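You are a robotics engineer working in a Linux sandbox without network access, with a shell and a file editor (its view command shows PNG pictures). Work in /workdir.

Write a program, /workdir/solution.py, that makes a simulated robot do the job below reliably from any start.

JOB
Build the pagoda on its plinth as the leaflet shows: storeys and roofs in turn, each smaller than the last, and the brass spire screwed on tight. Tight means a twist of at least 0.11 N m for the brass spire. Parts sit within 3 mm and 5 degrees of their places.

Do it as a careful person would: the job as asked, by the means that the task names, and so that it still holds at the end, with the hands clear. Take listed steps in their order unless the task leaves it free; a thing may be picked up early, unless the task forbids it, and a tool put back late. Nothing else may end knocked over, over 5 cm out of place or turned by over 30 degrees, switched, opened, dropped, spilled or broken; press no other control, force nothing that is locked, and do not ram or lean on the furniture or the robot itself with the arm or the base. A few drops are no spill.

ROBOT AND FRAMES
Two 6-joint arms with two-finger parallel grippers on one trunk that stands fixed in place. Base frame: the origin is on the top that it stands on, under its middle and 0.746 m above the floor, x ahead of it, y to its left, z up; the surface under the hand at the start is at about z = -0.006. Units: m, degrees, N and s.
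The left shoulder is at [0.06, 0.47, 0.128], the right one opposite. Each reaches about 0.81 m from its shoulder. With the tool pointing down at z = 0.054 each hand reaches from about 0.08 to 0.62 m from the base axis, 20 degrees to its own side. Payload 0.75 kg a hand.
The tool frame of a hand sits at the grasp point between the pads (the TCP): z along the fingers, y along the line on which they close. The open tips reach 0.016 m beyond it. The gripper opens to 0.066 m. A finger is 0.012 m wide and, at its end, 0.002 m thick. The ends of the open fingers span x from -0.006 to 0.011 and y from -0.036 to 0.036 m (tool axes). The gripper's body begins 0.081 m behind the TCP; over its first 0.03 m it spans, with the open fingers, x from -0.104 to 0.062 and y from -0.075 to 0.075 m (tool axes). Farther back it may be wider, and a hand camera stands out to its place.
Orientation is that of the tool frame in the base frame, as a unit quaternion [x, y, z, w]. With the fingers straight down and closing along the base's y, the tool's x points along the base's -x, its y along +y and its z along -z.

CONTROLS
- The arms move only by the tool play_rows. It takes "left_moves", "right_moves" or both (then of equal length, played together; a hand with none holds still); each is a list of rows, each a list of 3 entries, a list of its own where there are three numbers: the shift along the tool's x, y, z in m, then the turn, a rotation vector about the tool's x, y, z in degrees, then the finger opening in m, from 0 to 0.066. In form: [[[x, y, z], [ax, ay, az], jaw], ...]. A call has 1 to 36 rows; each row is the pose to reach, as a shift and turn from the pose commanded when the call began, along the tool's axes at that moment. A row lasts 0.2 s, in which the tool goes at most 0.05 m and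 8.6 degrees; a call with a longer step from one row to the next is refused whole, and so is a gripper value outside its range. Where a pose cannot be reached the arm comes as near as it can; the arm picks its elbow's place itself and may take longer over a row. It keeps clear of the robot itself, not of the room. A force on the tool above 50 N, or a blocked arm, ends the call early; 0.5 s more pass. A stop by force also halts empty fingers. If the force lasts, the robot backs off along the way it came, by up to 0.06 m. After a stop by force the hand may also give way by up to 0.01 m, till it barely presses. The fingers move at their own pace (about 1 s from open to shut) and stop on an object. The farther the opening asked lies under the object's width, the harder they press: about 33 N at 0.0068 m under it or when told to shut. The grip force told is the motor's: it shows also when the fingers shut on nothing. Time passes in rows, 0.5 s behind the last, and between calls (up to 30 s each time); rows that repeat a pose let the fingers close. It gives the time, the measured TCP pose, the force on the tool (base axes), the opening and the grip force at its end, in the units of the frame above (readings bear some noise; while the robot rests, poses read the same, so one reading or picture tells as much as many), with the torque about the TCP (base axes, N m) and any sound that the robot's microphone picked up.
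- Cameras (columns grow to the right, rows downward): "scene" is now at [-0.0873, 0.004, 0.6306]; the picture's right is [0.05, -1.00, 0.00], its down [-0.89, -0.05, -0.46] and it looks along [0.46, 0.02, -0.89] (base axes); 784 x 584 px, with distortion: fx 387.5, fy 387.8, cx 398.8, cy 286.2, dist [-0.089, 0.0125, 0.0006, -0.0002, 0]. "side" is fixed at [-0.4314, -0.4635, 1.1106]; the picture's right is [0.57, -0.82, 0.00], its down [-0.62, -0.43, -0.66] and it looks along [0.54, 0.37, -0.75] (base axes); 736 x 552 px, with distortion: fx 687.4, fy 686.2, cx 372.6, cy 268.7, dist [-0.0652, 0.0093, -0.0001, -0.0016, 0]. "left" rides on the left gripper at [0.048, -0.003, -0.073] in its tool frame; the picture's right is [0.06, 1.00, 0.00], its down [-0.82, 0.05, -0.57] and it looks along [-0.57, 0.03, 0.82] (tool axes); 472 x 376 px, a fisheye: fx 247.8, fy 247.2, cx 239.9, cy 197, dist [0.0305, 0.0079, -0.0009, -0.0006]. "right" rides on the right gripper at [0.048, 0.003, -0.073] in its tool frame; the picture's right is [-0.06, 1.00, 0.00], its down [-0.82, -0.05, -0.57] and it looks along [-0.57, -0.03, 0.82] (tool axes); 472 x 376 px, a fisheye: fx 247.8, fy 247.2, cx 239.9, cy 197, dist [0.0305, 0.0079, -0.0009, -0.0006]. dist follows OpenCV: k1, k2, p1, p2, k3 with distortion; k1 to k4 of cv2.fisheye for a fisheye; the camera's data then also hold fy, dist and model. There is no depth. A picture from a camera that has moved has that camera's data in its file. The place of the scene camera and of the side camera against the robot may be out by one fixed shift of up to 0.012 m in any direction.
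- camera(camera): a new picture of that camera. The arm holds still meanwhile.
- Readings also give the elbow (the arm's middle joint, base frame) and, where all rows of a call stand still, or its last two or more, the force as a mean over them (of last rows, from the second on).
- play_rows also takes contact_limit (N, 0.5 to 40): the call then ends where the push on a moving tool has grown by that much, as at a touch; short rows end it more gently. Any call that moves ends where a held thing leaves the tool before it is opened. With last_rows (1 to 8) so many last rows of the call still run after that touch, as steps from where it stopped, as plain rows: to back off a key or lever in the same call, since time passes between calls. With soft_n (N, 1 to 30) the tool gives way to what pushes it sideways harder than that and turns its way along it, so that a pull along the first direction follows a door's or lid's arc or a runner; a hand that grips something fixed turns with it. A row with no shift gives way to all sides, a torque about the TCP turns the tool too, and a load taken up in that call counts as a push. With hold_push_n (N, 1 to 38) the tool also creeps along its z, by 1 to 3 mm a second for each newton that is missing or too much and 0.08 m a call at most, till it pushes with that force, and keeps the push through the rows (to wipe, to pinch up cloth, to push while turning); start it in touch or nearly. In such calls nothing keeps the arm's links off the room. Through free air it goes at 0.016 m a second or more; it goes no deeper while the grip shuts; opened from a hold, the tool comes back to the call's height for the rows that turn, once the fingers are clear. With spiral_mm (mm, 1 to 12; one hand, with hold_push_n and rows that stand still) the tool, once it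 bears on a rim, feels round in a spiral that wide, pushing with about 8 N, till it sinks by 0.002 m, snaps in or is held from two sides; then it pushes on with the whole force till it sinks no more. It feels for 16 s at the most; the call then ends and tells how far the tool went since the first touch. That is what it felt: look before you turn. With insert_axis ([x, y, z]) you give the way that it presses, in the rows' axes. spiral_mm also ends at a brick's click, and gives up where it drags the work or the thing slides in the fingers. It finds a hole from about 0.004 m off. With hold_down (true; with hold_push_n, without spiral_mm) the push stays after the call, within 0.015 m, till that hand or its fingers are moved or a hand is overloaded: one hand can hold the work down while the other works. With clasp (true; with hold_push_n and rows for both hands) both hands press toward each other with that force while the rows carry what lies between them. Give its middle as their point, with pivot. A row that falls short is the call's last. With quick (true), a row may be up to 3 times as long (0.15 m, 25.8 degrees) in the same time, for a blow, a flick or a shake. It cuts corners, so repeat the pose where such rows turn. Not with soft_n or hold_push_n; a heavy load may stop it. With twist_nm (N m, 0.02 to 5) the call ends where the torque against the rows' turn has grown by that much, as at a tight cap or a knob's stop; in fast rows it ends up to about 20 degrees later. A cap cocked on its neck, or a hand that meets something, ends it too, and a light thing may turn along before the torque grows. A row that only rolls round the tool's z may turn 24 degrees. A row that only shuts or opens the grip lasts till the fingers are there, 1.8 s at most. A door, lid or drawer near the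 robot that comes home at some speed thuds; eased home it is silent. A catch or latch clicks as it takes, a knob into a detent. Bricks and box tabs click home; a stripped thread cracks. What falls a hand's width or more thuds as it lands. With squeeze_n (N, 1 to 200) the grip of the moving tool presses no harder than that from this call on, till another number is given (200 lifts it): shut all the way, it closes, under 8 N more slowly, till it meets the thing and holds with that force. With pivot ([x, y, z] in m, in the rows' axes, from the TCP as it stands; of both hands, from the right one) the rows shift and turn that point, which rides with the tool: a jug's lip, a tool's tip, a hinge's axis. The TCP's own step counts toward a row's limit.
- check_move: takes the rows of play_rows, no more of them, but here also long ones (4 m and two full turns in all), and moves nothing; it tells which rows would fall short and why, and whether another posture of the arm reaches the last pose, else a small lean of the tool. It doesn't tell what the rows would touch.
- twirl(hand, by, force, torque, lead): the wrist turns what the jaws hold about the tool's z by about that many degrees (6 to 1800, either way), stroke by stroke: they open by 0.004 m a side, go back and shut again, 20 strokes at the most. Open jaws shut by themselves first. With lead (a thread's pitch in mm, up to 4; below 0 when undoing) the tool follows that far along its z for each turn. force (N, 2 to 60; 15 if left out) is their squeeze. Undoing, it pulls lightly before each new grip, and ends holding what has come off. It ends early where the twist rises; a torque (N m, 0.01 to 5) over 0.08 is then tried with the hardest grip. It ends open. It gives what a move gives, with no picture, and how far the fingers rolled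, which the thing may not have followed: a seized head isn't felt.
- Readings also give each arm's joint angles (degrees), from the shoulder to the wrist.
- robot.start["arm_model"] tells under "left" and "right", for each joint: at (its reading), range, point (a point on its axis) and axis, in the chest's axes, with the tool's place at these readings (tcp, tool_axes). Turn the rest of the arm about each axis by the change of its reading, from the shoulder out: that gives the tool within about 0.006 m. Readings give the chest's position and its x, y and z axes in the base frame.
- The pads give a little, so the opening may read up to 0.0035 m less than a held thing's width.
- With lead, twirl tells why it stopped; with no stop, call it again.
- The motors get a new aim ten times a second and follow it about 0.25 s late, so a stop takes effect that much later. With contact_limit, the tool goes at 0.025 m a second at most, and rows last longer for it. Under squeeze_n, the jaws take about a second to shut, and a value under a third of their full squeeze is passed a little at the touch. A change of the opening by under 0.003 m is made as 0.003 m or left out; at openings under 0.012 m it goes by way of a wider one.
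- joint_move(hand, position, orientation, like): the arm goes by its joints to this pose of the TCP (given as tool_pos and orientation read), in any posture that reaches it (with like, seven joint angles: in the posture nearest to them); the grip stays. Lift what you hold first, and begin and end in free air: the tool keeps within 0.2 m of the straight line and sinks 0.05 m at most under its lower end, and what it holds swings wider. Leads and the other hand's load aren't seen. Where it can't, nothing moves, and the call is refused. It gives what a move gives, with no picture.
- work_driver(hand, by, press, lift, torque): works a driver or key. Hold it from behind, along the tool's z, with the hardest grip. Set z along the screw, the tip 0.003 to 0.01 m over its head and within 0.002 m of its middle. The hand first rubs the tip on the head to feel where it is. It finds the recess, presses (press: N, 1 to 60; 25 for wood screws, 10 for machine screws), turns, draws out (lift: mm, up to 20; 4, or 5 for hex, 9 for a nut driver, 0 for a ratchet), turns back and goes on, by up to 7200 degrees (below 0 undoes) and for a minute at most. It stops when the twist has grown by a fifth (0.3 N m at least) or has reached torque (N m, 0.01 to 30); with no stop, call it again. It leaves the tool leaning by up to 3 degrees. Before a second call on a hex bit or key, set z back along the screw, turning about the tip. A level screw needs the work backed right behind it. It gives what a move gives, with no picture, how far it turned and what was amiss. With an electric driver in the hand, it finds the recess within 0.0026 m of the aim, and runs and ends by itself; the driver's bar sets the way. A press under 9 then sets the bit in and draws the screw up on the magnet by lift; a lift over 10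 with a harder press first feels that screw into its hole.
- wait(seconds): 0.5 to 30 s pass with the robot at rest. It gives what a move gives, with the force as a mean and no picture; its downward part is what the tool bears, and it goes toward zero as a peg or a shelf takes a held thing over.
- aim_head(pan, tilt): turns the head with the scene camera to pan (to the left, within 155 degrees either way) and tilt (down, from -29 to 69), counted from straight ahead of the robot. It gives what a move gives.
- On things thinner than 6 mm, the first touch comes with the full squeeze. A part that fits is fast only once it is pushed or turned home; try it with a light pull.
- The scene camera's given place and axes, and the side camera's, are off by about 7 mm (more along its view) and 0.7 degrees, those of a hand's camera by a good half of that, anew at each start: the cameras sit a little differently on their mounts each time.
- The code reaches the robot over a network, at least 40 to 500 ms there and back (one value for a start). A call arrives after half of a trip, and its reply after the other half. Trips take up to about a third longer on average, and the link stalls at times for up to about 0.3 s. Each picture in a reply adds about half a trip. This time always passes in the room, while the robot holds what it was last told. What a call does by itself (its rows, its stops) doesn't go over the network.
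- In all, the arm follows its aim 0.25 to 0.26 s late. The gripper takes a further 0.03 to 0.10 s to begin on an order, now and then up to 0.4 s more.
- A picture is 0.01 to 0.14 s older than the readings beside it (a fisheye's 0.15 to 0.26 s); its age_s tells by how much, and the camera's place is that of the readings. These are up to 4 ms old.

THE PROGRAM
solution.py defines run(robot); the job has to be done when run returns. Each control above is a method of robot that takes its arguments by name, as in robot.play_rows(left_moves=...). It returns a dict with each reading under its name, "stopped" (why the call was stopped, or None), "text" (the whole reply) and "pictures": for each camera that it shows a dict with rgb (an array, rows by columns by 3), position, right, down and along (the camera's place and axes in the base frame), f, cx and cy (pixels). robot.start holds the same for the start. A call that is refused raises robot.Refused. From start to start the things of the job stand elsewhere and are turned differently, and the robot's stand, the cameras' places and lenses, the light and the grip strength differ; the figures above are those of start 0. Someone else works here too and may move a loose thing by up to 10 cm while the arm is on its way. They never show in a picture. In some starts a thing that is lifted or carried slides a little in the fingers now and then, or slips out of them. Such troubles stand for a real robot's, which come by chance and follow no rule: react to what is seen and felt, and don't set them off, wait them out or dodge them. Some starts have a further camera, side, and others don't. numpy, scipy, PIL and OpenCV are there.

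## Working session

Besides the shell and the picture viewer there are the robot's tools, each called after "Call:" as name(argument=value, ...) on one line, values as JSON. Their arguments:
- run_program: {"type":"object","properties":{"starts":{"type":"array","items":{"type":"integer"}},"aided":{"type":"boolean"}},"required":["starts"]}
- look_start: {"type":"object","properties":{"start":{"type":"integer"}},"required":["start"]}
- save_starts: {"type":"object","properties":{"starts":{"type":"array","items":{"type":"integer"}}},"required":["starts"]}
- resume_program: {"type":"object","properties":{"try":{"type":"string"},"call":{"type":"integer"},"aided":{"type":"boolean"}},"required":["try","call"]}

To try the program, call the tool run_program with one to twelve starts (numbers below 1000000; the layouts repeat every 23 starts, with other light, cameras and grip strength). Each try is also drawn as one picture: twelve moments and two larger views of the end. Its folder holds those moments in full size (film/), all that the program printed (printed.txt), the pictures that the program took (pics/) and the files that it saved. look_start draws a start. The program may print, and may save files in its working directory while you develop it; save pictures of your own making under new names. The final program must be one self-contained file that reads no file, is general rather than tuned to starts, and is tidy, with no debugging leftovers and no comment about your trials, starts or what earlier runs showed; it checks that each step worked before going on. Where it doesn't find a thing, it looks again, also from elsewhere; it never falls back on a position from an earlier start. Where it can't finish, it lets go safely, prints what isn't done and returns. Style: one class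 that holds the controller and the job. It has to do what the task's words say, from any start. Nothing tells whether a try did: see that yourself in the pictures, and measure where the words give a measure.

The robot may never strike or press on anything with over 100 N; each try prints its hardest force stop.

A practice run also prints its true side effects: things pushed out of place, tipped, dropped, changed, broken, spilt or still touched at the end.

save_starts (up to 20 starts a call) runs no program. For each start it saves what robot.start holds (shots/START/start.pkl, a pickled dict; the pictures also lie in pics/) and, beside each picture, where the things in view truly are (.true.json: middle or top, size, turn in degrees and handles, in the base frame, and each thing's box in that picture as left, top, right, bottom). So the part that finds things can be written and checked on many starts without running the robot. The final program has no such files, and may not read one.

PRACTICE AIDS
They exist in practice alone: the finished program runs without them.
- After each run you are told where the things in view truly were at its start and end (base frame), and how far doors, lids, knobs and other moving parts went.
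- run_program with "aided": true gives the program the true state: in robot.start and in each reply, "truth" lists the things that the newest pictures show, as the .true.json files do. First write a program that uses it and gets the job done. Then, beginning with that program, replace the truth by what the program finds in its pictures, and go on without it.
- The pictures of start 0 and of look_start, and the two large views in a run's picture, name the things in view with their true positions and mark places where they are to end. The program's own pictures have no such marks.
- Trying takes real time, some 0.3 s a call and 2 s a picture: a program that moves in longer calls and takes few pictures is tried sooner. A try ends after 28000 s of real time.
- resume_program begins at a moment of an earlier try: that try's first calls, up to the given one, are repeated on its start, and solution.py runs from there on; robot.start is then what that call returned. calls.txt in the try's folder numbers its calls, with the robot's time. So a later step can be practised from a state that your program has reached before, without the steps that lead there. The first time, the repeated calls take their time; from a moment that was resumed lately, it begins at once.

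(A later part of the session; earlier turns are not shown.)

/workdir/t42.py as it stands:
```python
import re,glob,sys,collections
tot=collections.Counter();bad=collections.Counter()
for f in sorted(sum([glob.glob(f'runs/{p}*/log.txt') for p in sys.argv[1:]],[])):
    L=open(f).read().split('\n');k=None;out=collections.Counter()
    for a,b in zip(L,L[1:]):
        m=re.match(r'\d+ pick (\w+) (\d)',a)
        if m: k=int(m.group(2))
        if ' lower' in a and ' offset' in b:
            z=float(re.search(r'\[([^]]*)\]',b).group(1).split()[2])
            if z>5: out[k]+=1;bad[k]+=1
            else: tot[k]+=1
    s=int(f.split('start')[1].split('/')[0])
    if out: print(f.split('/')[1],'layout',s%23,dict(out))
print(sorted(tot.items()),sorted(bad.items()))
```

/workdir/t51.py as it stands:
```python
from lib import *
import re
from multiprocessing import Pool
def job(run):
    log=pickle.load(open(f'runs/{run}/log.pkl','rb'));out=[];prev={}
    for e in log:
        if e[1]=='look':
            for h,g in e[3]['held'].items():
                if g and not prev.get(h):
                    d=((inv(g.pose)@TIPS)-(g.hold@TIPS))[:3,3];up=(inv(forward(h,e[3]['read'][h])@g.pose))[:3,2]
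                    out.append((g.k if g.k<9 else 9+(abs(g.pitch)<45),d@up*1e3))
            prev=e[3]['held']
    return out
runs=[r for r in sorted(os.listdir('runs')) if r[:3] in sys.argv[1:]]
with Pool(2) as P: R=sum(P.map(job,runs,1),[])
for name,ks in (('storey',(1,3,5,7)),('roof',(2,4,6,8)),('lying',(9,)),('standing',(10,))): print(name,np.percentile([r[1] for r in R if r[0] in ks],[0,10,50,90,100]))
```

Call:
run_program(starts=[218,219,220,221,222,223,224,225,226,227,228,229], aided=true)

```text
start 218: the program ran to its end; ended at 1121 s after 581 calls; force stops 0; side effects: none; picture: runs/042_start218/film.png
truly, at the start (base frame, m): pagoda plinth middle [0.169, 0.128, 0.015], turned -60.0 degrees; largest pagoda storey middle [0.123, -0.148, 0.015], turned -171.0 degrees; largest pagoda roof middle [0.278, 0.355, 0.014], turned 143.0 degrees; second largest pagoda storey middle [-0.037, 0.206, 0.015], turned 36.0 degrees; second largest pagoda roof middle [0.352, 0.05, 0.014], turned -75.0 degrees; second smallest pagoda storey middle [0.263, -0.166, 0.015], turned 88.0 degrees; second smallest pagoda roof middle [0.368, 0.208, 0.014], turned -167.0 degrees; smallest pagoda storey middle [0.022, 0.327, 0.015], turned -100.0 degrees; smallest pagoda roof middle [0.327, -0.39, 0.013], turned 123.0 degrees; brass spire middle [0.513, -0.303, 0.003], turned -115.0 degrees; pagoda leaflet middle [0.583, 0.126, 0.127], turned -80.0 degrees
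truly, at the end (base frame, m): pagoda plinth middle [0.169, 0.121, 0.015], turned -65.0 degrees; largest pagoda storey middle [0.169, 0.121, 0.046], turned -156.0 degrees; largest pagoda roof middle [0.169, 0.121, 0.075], turned 117.0 degrees; second largest pagoda storey middle [0.169, 0.121, 0.104], turned 116.0 degrees; second largest pagoda roof middle [0.168, 0.121, 0.133], turned -64.0 degrees; second smallest pagoda storey middle [0.168, 0.121, 0.162], turned -156.0 degrees; second smallest pagoda roof middle [0.168, 0.121, 0.191], turned -156.0 degrees; smallest pagoda storey middle [0.168, 0.121, 0.22], turned -155.0 degrees; smallest pagoda roof middle [0.168, 0.12, 0.248], turned 115.0 degrees; brass spire middle [0.168, 0.12, 0.285], turned -112.0 degrees; pen pot middle [0.493, 0.775, 0.044], turned -77.0 degrees
581 The pagoda is built.

start 219: the program ran to its end; ended at 1139 s after 575 calls; force stops 0; side effects: none; picture: runs/042_start219/film.png
truly, at the start (base frame, m): pagoda plinth middle [0.205, -0.015, 0.014], turned -65.0 degrees; largest pagoda storey middle [0.066, -0.284, 0.013], turned -126.0 degrees; largest pagoda roof middle [0.432, 0.299, 0.012], turned -70.0 degrees; second largest pagoda storey middle [0.231, 0.195, 0.013], turned 64.0 degrees; second largest pagoda roof middle [0.246, -0.484, 0.012], turned -77.0 degrees; second smallest pagoda storey middle [0.37, -0.278, 0.013], turned 164.0 degrees; second smallest pagoda roof middle [0.35, 0.131, 0.012], turned 154.0 degrees; smallest pagoda storey middle [0.177, 0.276, 0.013], turned 164.0 degrees; smallest pagoda roof middle [0.118, -0.161, 0.012], turned -25.0 degrees; brass spire middle [0.34, -0.188, 0.001], turned 125.0 degrees; pagoda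 leaflet middle [0.665, -0.01, 0.126], turned -99.0 degrees
truly, at the end (base frame, m): pagoda plinth middle [0.205, -0.015, 0.014], turned -68.0 degrees; largest pagoda storey middle [0.205, -0.015, 0.044], turned -68.0 degrees; largest pagoda roof middle [0.205, -0.015, 0.073], turned -70.0 degrees; second largest pagoda storey middle [0.205, -0.015, 0.102], turned 22.0 degrees; second largest pagoda roof middle [0.205, -0.014, 0.131], turned 22.0 degrees; second smallest pagoda storey middle [0.205, -0.014, 0.16], turned -158.0 degrees; second smallest pagoda roof middle [0.204, -0.014, 0.189], turned 111.0 degrees; smallest pagoda storey middle [0.205, -0.014, 0.218], turned 111.0 degrees; smallest pagoda roof middle [0.205, -0.015, 0.246], turned 111.0 degrees; brass spire middle [0.205, -0.015, 0.284], turned -129.0 degrees; notebook middle [0.529, -0.69, 0.0], turned -107.0 degrees
575 The pagoda is built.

start 220: the program ran to its end; ended at 1232 s after 567 calls; force stops 0; side effects: none; picture: runs/042_start220/film.png
truly, at the start (base frame, m): pagoda plinth middle [0.202, 0.022, 0.015], turned 22.0 degrees; largest pagoda storey middle [0.38, -0.189, 0.015], turned -156.0 degrees; largest pagoda roof middle [0.436, 0.045, 0.014], turned 91.0 degrees; second largest pagoda storey middle [0.372, 0.289, 0.015], turned -69.0 degrees; second largest pagoda roof middle [0.255, -0.302, 0.014], turned -175.0 degrees; second smallest pagoda storey middle [0.117, -0.213, 0.015], turned -173.0 degrees; second smallest pagoda roof middle [0.419, 0.472, 0.014], turned 76.0 degrees; smallest pagoda storey middle [0.342, 0.142, 0.015], turned 25.0 degrees; smallest pagoda roof middle [0.006, -0.165, 0.013], turned 78.0 degrees; brass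 spire middle [0.106, -0.304, 0.003], turned 17.0 degrees; pagoda leaflet middle [0.638, -0.007, 0.128], turned -98.0 degrees
truly, at the end (base frame, m): pagoda plinth middle [0.202, 0.022, 0.015], turned 14.0 degrees; largest pagoda storey middle [0.202, 0.022, 0.046], turned -77.0 degrees; largest pagoda roof middle [0.203, 0.022, 0.075], turned 104.0 degrees; second largest pagoda storey middle [0.202, 0.022, 0.104], turned -76.0 degrees; second largest pagoda roof middle [0.202, 0.021, 0.133], turned -75.0 degrees; second smallest pagoda storey middle [0.202, 0.021, 0.162], turned -165.0 degrees; second smallest pagoda roof middle [0.202, 0.021, 0.191], turned 15.0 degrees; smallest pagoda storey middle [0.202, 0.02, 0.22], turned 105.0 degrees; smallest pagoda roof middle [0.202, 0.02, 0.248], turned 15.0 degrees; brass spire middle [0.202, 0.02, 0.286], turned 147.0 degrees; notebook middle [0.474, -0.623, 0.001], turned -111.0 degrees
350 Trouble: the spire needs another grip
567 The pagoda is built.

start 221: the program ran to its end; ended at 1636 s after 815 calls; force stops 0; side effects: none; picture: runs/042_start221/film.png
truly, at the start (base frame, m): pagoda plinth middle [0.252, -0.008, 0.02], turned 94.0 degrees; largest pagoda storey middle [0.148, -0.252, 0.02], turned -54.0 degrees; largest pagoda roof middle [0.41, 0.347, 0.019], turned 83.0 degrees; second largest pagoda storey middle [0.173, 0.346, 0.02], turned 84.0 degrees; second largest pagoda roof middle [0.485, -0.06, 0.019], turned -154.0 degrees; second smallest pagoda storey middle [0.272, -0.22, 0.02], turned 117.0 degrees; second smallest pagoda roof middle [0.481, 0.181, 0.019], turned 173.0 degrees; smallest pagoda storey middle [0.329, 0.22, 0.02], turned -25.0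 degrees; smallest pagoda roof middle [0.493, -0.416, 0.018], turned 103.0 degrees; brass spire middle [0.357, -0.264, 0.008], turned 119.0 degrees; pagoda leaflet middle [0.722, 0.074, 0.132], turned -85.0 degrees
truly, at the end (base frame, m): pagoda plinth middle [0.249, -0.005, 0.02], turned 85.0 degrees; largest pagoda storey middle [0.249, -0.005, 0.051], turned -94.0 degrees; largest pagoda roof middle [0.249, -0.004, 0.08], turned -6.0 degrees; second largest pagoda storey middle [0.249, -0.004, 0.109], turned -95.0 degrees; second largest pagoda roof middle [0.248, -0.004, 0.137], turned -95.0 degrees; second smallest pagoda storey middle [0.248, -0.004, 0.166], turned 175.0 degrees; second smallest pagoda roof middle [0.248, -0.004, 0.195], turned 86.0 degrees; smallest pagoda storey middle [0.249, -0.004, 0.224], turned -4.0 degrees; smallest pagoda roof middle [0.249, -0.004, 0.253], turned 176.0 degrees; brass spire middle [0.249, -0.004, 0.29], turned -127.0 degrees
28 Trouble: the right arm stopped short: stopped in row 5 (right hand): the held thing left the tool; the command
124 Trouble: the left arm stopped short: stopped in row 5 (left hand): the held thing left the tool; the commanded
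140 Trouble: the left arm stopped short: stopped in row 9 (left hand): the held thing left the tool; the commanded
329 Trouble: the left arm stopped short: stopped in row 5 (left hand): the held thing left the tool; the commanded
815 The pagoda is built.

start 222: the program ran to its end; ended at 1400 s after 776 calls; force stops 0; side effects: none; picture: runs/042_start222/film.png
truly, at the start (base frame, m): pagoda plinth middle [0.299, 0.005, 0.02], turned -21.0 degrees; largest pagoda storey middle [0.222, -0.209, 0.02], turned -54.0 degrees; largest pagoda roof middle [0.41, 0.347, 0.019], turned -49.0 degrees; second largest pagoda storey middle [0.108, 0.305, 0.02], turned 57.0 degrees; second largest pagoda roof middle [0.366, -0.196, 0.019], turned 127.0 degrees; second smallest pagoda storey middle [0.106, -0.091, 0.02], turned 21.0 degrees; second smallest pagoda roof middle [0.384, 0.154, 0.019], turned -11.0 degrees; smallest pagoda storey middle [0.12, 0.021, 0.02], turned 14.0 degrees; smallest pagoda roof middle [0.123, -0.308, 0.018], turned -115.0 degrees; brass spire middle [-0.048, -0.215, 0.008], turned -143.0 degrees; pagoda leaflet middle [0.625, -0.095, 0.133], turned -92.0 degrees
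truly, at the end (base frame, m): pagoda plinth middle [0.301, 0.005, 0.02], turned -23.0 degrees; largest pagoda storey middle [0.301, 0.004, 0.051], turned -21.0 degrees; largest pagoda roof middle [0.301, 0.004, 0.08], turned -23.0 degrees; second largest pagoda storey middle [0.301, 0.004, 0.109], turned 159.0 degrees; second largest pagoda roof middle [0.3, 0.004, 0.138], turned 69.0 degrees; second smallest pagoda storey middle [0.3, 0.004, 0.167], turned -21.0 degrees; second smallest pagoda roof middle [0.3, 0.004, 0.196], turned 67.0 degrees; smallest pagoda storey middle [0.3, 0.004, 0.225], turned 156.0 degrees; smallest pagoda roof middle [0.3, 0.004, 0.253], turned -21.0 degrees; brass spire middle [0.3, 0.004, 0.291], turned -88.0 degrees; notebook middle [0.542, -0.649, 0.006], turned -103.0 degrees
71 Trouble: the left arm stopped short: stopped in row 5 (left hand): the held thing left the tool; the commanded
86 Trouble: the left arm stopped short: stopped in row 5 (left hand): the held thing left the tool; the commanded
139 Trouble: the left arm stopped short: stopped in row 5 (left hand): the held thing left the tool; the commanded
211 Trouble: the right arm stopped short: stopped in row 13 (right hand): the held thing left the tool; the comman
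310 Trouble: the left arm stopped short: stopped in row 5 (left hand): the held thing left the tool; the commanded
474 Trouble: the left arm stopped short: stopped in row 5 (left hand): the held thing left the tool; the commanded
480 Trouble: the spire rests another way
776 The pagoda is built.

start 223: the program ran to its end; ended at 1171 s after 673 calls; force stops 0; side effects: none; picture: runs/042_start223/film.png
truly, at the start (base frame, m): pagoda plinth middle [0.192, -0.07, 0.014], turned 96.0 degrees; largest pagoda storey middle [0.166, -0.216, 0.013], turned 131.0 degrees; largest pagoda roof middle [0.296, 0.311, 0.012], turned -178.0 degrees; second largest pagoda storey middle [0.04, 0.123, 0.013], turned -28.0 degrees; second largest pagoda roof middle [0.395, -0.106, 0.012], turned 76.0 degrees; second smallest pagoda storey middle [0.414, -0.44, 0.013], turned -94.0 degrees; second smallest pagoda roof middle [0.364, 0.063, 0.012], turned 109.0 degrees; smallest pagoda storey middle [0.263, -0.181, 0.013], turned 45.0 degrees; smallest pagoda roof middle [0.389, -0.333, 0.012], turned 41.0 degrees; brass spire middle [0.526, -0.101, 0.001], turned 59.0 degrees; pagoda leaflet middle [0.689, -0.099, 0.126], turned -77.0 degrees
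truly, at the end (base frame, m): pagoda plinth middle [0.188, -0.067, 0.014], turned 93.0 degrees; largest pagoda storey middle [0.188, -0.067, 0.044], turned -178.0 degrees; largest pagoda roof middle [0.188, -0.067, 0.073], turned 94.0 degrees; second largest pagoda storey middle [0.188, -0.067, 0.102], turned 3.0 degrees; second largest pagoda roof middle [0.188, -0.066, 0.131], turned 94.0 degrees; second smallest pagoda storey middle [0.188, -0.067, 0.16], turned -87.0 degrees; second smallest pagoda roof middle [0.188, -0.067, 0.189], turned 94.0 degrees; smallest pagoda storey middle [0.188, -0.067, 0.218], turned 3.0 degrees; smallest pagoda roof middle [0.188, -0.067, 0.247], turned 93.0 degrees; brass spire middle [0.188, -0.067, 0.284], turned 2.0 degrees; pen pot middle [0.596, 0.605, 0.042], turned -78.0 degrees
183 Trouble: the storey 3 has been moved
323 Trouble: the right arm stopped short: stopped in row 12 (right hand): the held thing left the tool; the comman
386 Trouble: the right arm stopped short: stopped in row 10 (right hand): the held thing left the tool; the comman
425 Trouble: the right arm stopped short: stopped in row 5 (right hand): the held thing left the tool; the command
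430 Trouble: the spire rests another way
673 The pagoda is built.

start 224: the program ran to its end; ended at 1551 s after 877 calls; force stops 0; side effects: none; picture: runs/042_start224/film.png
truly, at the start (base frame, m): pagoda plinth middle [0.341, -0.059, 0.018], turned -6.0 degrees; largest pagoda storey middle [0.027, -0.184, 0.017], turned 7.0 degrees; largest pagoda roof middle [0.327, 0.463, 0.016], turned 6.0 degrees; second largest pagoda storey middle [0.212, 0.24, 0.017], turned 25.0 degrees; second largest pagoda roof middle [0.25, -0.239, 0.016], turned -98.0 degrees; second smallest pagoda storey middle [0.069, -0.303, 0.017], turned 148.0 degrees; second smallest pagoda roof middle [0.305, 0.105, 0.016], turned -75.0 degrees; smallest pagoda storey middle [0.162, 0.014, 0.017], turned -124.0 degrees; smallest pagoda roof middle [0.219, -0.385, 0.016], turned 165.0 degrees; brass spire middle [0.13, -0.091, 0.005], turned 90.0 degrees; pagoda leaflet middle [0.583, -0.033, 0.13], turned -76.0 degrees
truly, at the end (base frame, m): pagoda plinth middle [0.346, -0.05, 0.018], turned -16.0 degrees; largest pagoda storey middle [0.346, -0.05, 0.048], turned -14.0 degrees; largest pagoda roof middle [0.346, -0.05, 0.077], turned 74.0 degrees; second largest pagoda storey middle [0.346, -0.051, 0.106], turned -15.0 degrees; second largest pagoda roof middle [0.345, -0.051, 0.135], turned -105.0 degrees; second smallest pagoda storey middle [0.345, -0.051, 0.164], turned 75.0 degrees; second smallest pagoda roof middle [0.345, -0.052, 0.193], turned -15.0 degrees; smallest pagoda storey middle [0.346, -0.052, 0.222], turned -105.0 degrees; smallest pagoda roof middle [0.346, -0.052, 0.251], turned 75.0 degrees; brass spire middle [0.346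, -0.052, 0.288], turned -149.0 degrees; notebook middle [0.606, -0.583, 0.004], turned -97.0 degrees
67 Trouble: the left arm stopped short: stopped in row 5 (left hand): the held thing left the tool; the commanded
298 Trouble: the storey 3 does not go onto its peg
877 The pagoda is built.

start 225: the program ran to its end; ended at 1143 s after 631 calls; force stops 0; side effects: none; picture: runs/042_start225/film.png
truly, at the start (base frame, m): pagoda plinth middle [0.246, 0.021, 0.012], turned 45.0 degrees; largest pagoda storey middle [0.243, -0.39, 0.012], turned 63.0 degrees; largest pagoda roof middle [0.428, 0.367, 0.011], turned 60.0 degrees; second largest pagoda storey middle [0.211, 0.29, 0.012], turned -169.0 degrees; second largest pagoda roof middle [0.456, -0.25, 0.011], turned 171.0 degrees; second smallest pagoda storey middle [0.094, -0.154, 0.012], turned 171.0 degrees; second smallest pagoda roof middle [0.44, 0.202, 0.011], turned -30.0 degrees; smallest pagoda storey middle [0.41, 0.089, 0.012], turned 144.0 degrees; smallest pagoda roof middle [0.337, -0.242, 0.01], turned -96.0 degrees; brass spire middle [0.274, -0.316, 0.0], turned 167.0 degrees; pagoda leaflet middle [0.654, 0.049, 0.125], turned -100.0 degrees
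truly, at the end (base frame, m): pagoda plinth middle [0.244, 0.022, 0.012], turned 34.0 degrees; largest pagoda storey middle [0.244, 0.021, 0.043], turned 35.0 degrees; largest pagoda roof middle [0.244, 0.021, 0.072], turned 32.0 degrees; second largest pagoda storey middle [0.244, 0.021, 0.101], turned -148.0 degrees; second largest pagoda roof middle [0.244, 0.021, 0.13], turned -147.0 degrees; second smallest pagoda storey middle [0.244, 0.021, 0.159], turned 123.0 degrees; second smallest pagoda roof middle [0.244, 0.021, 0.188], turned -56.0 degrees; smallest pagoda storey middle [0.243, 0.02, 0.217], turned -146.0 degrees; smallest pagoda roof middle [0.243, 0.02, 0.245], turned -56.0 degrees; brass spire middle [0.243, 0.02, 0.283], turned -110.0 degrees
631 The pagoda is built.

start 226: the program ran to its end; ended at 1024 s after 595 calls; force stops 0; side effects: none; picture: runs/042_start226/film.png
truly, at the start (base frame, m): pagoda plinth middle [0.252, 0.069, 0.02], turned -107.0 degrees; largest pagoda storey middle [0.096, -0.142, 0.02], turned 45.0 degrees; largest pagoda roof middle [0.34, 0.413, 0.019], turned 1.0 degrees; second largest pagoda storey middle [0.084, 0.167, 0.02], turned -167.0 degrees; second largest pagoda roof middle [0.387, -0.128, 0.019], turned -153.0 degrees; second smallest pagoda storey middle [0.587, -0.198, 0.02], turned -118.0 degrees; second smallest pagoda roof middle [0.406, 0.26, 0.019], turned 71.0 degrees; smallest pagoda storey middle [0.383, 0.054, 0.02], turned 153.0 degrees; smallest pagoda roof middle [0.277, -0.281, 0.018], turned 116.0 degrees; brass spire middle [0.38, -0.278, 0.008], turned 135.0 degrees; pagoda leaflet middle [0.644, 0.143, 0.132], turned -83.0 degrees
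truly, at the end (base frame, m): pagoda plinth middle [0.252, 0.069, 0.02], turned -107.0 degrees; largest pagoda storey middle [0.252, 0.07, 0.051], turned 73.0 degrees; largest pagoda roof middle [0.252, 0.07, 0.08], turned -107.0 degrees; second largest pagoda storey middle [0.251, 0.07, 0.109], turned 163.0 degrees; second largest pagoda roof middle [0.252, 0.07, 0.138], turned -107.0 degrees; second smallest pagoda storey middle [0.252, 0.07, 0.167], turned -106.0 degrees; second smallest pagoda roof middle [0.252, 0.07, 0.196], turned -16.0 degrees; smallest pagoda storey middle [0.251, 0.07, 0.225], turned -17.0 degrees; smallest pagoda roof middle [0.251, 0.069, 0.253], turned 74.0 degrees; brass spire middle [0.251, 0.069, 0.29], turned -179.0 degrees
359 Trouble: the right arm stopped short: stopped in row 11 (right hand): the held thing left the tool; the comman
595 The pagoda is built.

start 227: the program ran to its end; ended at 1101 s after 609 calls; force stops 0; side effects: none; picture: runs/042_start227/film.png
truly, at the start (base frame, m): pagoda plinth middle [0.187, 0.004, 0.02], turned -112.0 degrees; largest pagoda storey middle [0.298, -0.239, 0.02], turned -168.0 degrees; largest pagoda roof middle [0.383, 0.405, 0.019], turned 158.0 degrees; second largest pagoda storey middle [0.35, 0.049, 0.02], turned -82.0 degrees; second largest pagoda roof middle [0.147, -0.179, 0.019], turned -71.0 degrees; second smallest pagoda storey middle [0.269, -0.369, 0.02], turned -161.0 degrees; second smallest pagoda roof middle [0.224, 0.209, 0.019], turned 61.0 degrees; smallest pagoda storey middle [0.19, 0.353, 0.02], turned -148.0 degrees; smallest pagoda roof middle [0.379, -0.053, 0.018], turned -87.0 degrees; brass spire middle [0.343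, -0.153, 0.008], turned -98.0 degrees; pagoda leaflet middle [0.6, 0.035, 0.132], turned -83.0 degrees
truly, at the end (base frame, m): pagoda plinth middle [0.186, 0.003, 0.02], turned -118.0 degrees; largest pagoda storey middle [0.186, 0.003, 0.051], turned -117.0 degrees; largest pagoda roof middle [0.186, 0.003, 0.08], turned 61.0 degrees; second largest pagoda storey middle [0.187, 0.003, 0.109], turned -29.0 degrees; second largest pagoda roof middle [0.187, 0.003, 0.138], turned -117.0 degrees; second smallest pagoda storey middle [0.187, 0.003, 0.167], turned -118.0 degrees; second smallest pagoda roof middle [0.187, 0.003, 0.196], turned -27.0 degrees; smallest pagoda storey middle [0.187, 0.003, 0.225], turned 63.0 degrees; smallest pagoda roof middle [0.187, 0.004, 0.253], turned -117.0 degrees; brass spire middle [0.187, 0.004, 0.29], turned -102.0 degrees; pen pot middle [0.522, 0.7, 0.049], turned -79.0 degrees
609 The pagoda is built.

start 228: the program ran to its end; ended at 1569 s after 817 calls; force stops 0; side effects: none; picture: runs/042_start228/film.png
truly, at the start (base frame, m): pagoda plinth middle [0.424, -0.065, 0.013], turned -172.0 degrees; largest pagoda storey middle [0.172, -0.307, 0.012], turned -50.0 degrees; largest pagoda roof middle [0.422, 0.371, 0.011], turned 168.0 degrees; second largest pagoda storey middle [0.174, 0.244, 0.012], turned -113.0 degrees; second largest pagoda roof middle [0.397, 0.158, 0.011], turned -101.0 degrees; second smallest pagoda storey middle [0.271, 0.015, 0.012], turned -153.0 degrees; second smallest pagoda roof middle [0.252, 0.437, 0.011], turned 36.0 degrees; smallest pagoda storey middle [0.268, 0.084, 0.012], turned -88.0 degrees; smallest pagoda roof middle [0.393, -0.246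, 0.011], turned -70.0 degrees; brass spire middle [0.608, -0.154, 0.0], turned 117.0 degrees; pagoda leaflet middle [0.7, 0.126, 0.125], turned -90.0 degrees
truly, at the end (base frame, m): pagoda plinth middle [0.424, -0.065, 0.013], turned -172.0 degrees; largest pagoda storey middle [0.424, -0.065, 0.043], turned -83.0 degrees; largest pagoda roof middle [0.423, -0.065, 0.072], turned -173.0 degrees; second largest pagoda storey middle [0.424, -0.065, 0.101], turned -171.0 degrees; second largest pagoda roof middle [0.424, -0.065, 0.13], turned -82.0 degrees; second smallest pagoda storey middle [0.423, -0.065, 0.159], turned -82.0 degrees; second smallest pagoda roof middle [0.423, -0.065, 0.188], turned 8.0 degrees; smallest pagoda storey middle [0.423, -0.065, 0.217], turned -81.0 degrees; smallest pagoda roof middle [0.423, -0.065, 0.245], turned -172.0 degrees; brass spire middle [0.423, -0.065, 0.283], turned -111.0 degrees
26 Trouble: the right arm stopped short: stopped in row 5 (right hand): the held thing left the tool; the command
374 Trouble: the right arm stopped short: stopped in row 5 (right hand): the held thing left the tool; the command
416 Trouble: the spire needs another grip
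817 The pagoda is built.

start 229: the program ran to its end; ended at 1506 s after 723 calls; force stops 0; side effects: none; picture: runs/042_start229/film.png
truly, at the start (base frame, m): pagoda plinth middle [0.4, -0.074, 0.016], turned 143.0 degrees; largest pagoda storey middle [0.525, 0.07, 0.015], turned 89.0 degrees; largest pagoda roof middle [0.334, 0.473, 0.014], turned -119.0 degrees; second largest pagoda storey middle [0.198, 0.307, 0.015], turned -107.0 degrees; second largest pagoda roof middle [0.197, -0.268, 0.014], turned 126.0 degrees; second smallest pagoda storey middle [0.403, -0.324, 0.015], turned -31.0 degrees; second smallest pagoda roof middle [0.324, 0.21, 0.014], turned 4.0 degrees; smallest pagoda storey middle [0.435, 0.093, 0.015], turned 89.0 degrees; smallest pagoda roof middle [0.54, -0.24, 0.014], turned 131.0 degrees; brass spire middle [0.291, 0.075, 0.003], turned 136.0 degrees; pagoda leaflet middle [0.681, 0.166, 0.128], turned -80.0 degrees
truly, at the end (base frame, m): pagoda plinth middle [0.4, -0.071, 0.016], turned 141.0 degrees; largest pagoda storey middle [0.4, -0.071, 0.046], turned 51.0 degrees; largest pagoda roof middle [0.399, -0.071, 0.075], turned 141.0 degrees; second largest pagoda storey middle [0.399, -0.071, 0.104], turned 141.0 degrees; second largest pagoda roof middle [0.398, -0.071, 0.133], turned -129.0 degrees; second smallest pagoda storey middle [0.399, -0.071, 0.162], turned -39.0 degrees; second smallest pagoda roof middle [0.398, -0.071, 0.191], turned 51.0 degrees; smallest pagoda storey middle [0.398, -0.071, 0.22], turned 52.0 degrees; smallest pagoda roof middle [0.399, -0.071, 0.249], turned 142.0 degrees; brass spire middle [0.399, -0.071, 0.286], turned 24.0 degrees
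139 Trouble: the roof 2 is not where it was
418 Trouble: the spire needs another grip
723 The pagoda is built.
```

```bash
cd /workdir && ls && python3 t51.py 042 && python3 t42.py 042; wc -l src/*
```

```text
__pycache__
col.py
dump.py
e.py
ed.py
ev.py
fing.pkl
fing.py
geo.pkl
geo.py
geo2.py
geo3.py
geo4.pkl
geo4.py
hyst.pkl
kin.py
lib.py
m0.txt
m1.txt
m2.txt
mk.sh
mkstate.py
mock.py
mont.py
oor.py
pics
rows.py
runs
shots
solution.py
src
src_027
src_028
src_030
src_036
src_041
st_036_start180_368.pkl
start0
t1.py
t10.py
t11.py
t12.py
t13.py
t14.py
t15.py
t16.py
t17.py
t18.py
t19.py
t2.py
t20.py
t21.py
t22.py
t23.py
t24.py
t25.py
t26.py
t27.py
t28.py
t29.py
t3.py
t30.py
t31.py
t32.py
t33.py
t34.py
t35.py
t36.py
t37.py
t38.py
t4.py
t40.py
t41.py
t42.py
t43.py
t44.py
t45.py
t46.py
t47.py
t48.py
t49.py
t5.py
t50.py
t51.py
t6.py
t7.py
t8.py
t9.py
vis.py
storey [-3.24 -1.29 -0.26  0.79  1.45]
roof [-1.86 -0.96  0.15  1.09  1.7 ]
lying [-2.77 -1.56 -0.66  0.89  2.51]
standing [-1.27 -0.8  -0.12  1.26  1.87]
042_start222 layout 15 {3: 1}
042_start224 layout 17 {2: 1, 5: 5, 8: 3}
042_start226 layout 19 {1: 1}
042_start227 layout 20 {2: 1}
[(1, 12), (2, 12), (3, 12), (4, 12), (5, 12), (6, 12), (7, 12), (8, 12)] [(1, 1), (2, 2), (3, 1), (5, 5), (8, 3)]
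   447 src/c0.py
   314 src/c1.py
   221 src/c2.py
    61 src/c3.py
    98 src/dev.py
    10 src/e0.py
    17 src/e1.py
    20 src/e2.py
    19 src/e3.py
    28 src/e4.py
    82 src/k0.py
    65 src/k1.py
   126 src/v0.py
    90 src/v1.py
    93 src/v2.py
   132 src/v3.py
    11 src/x0.py
  1834 total
```

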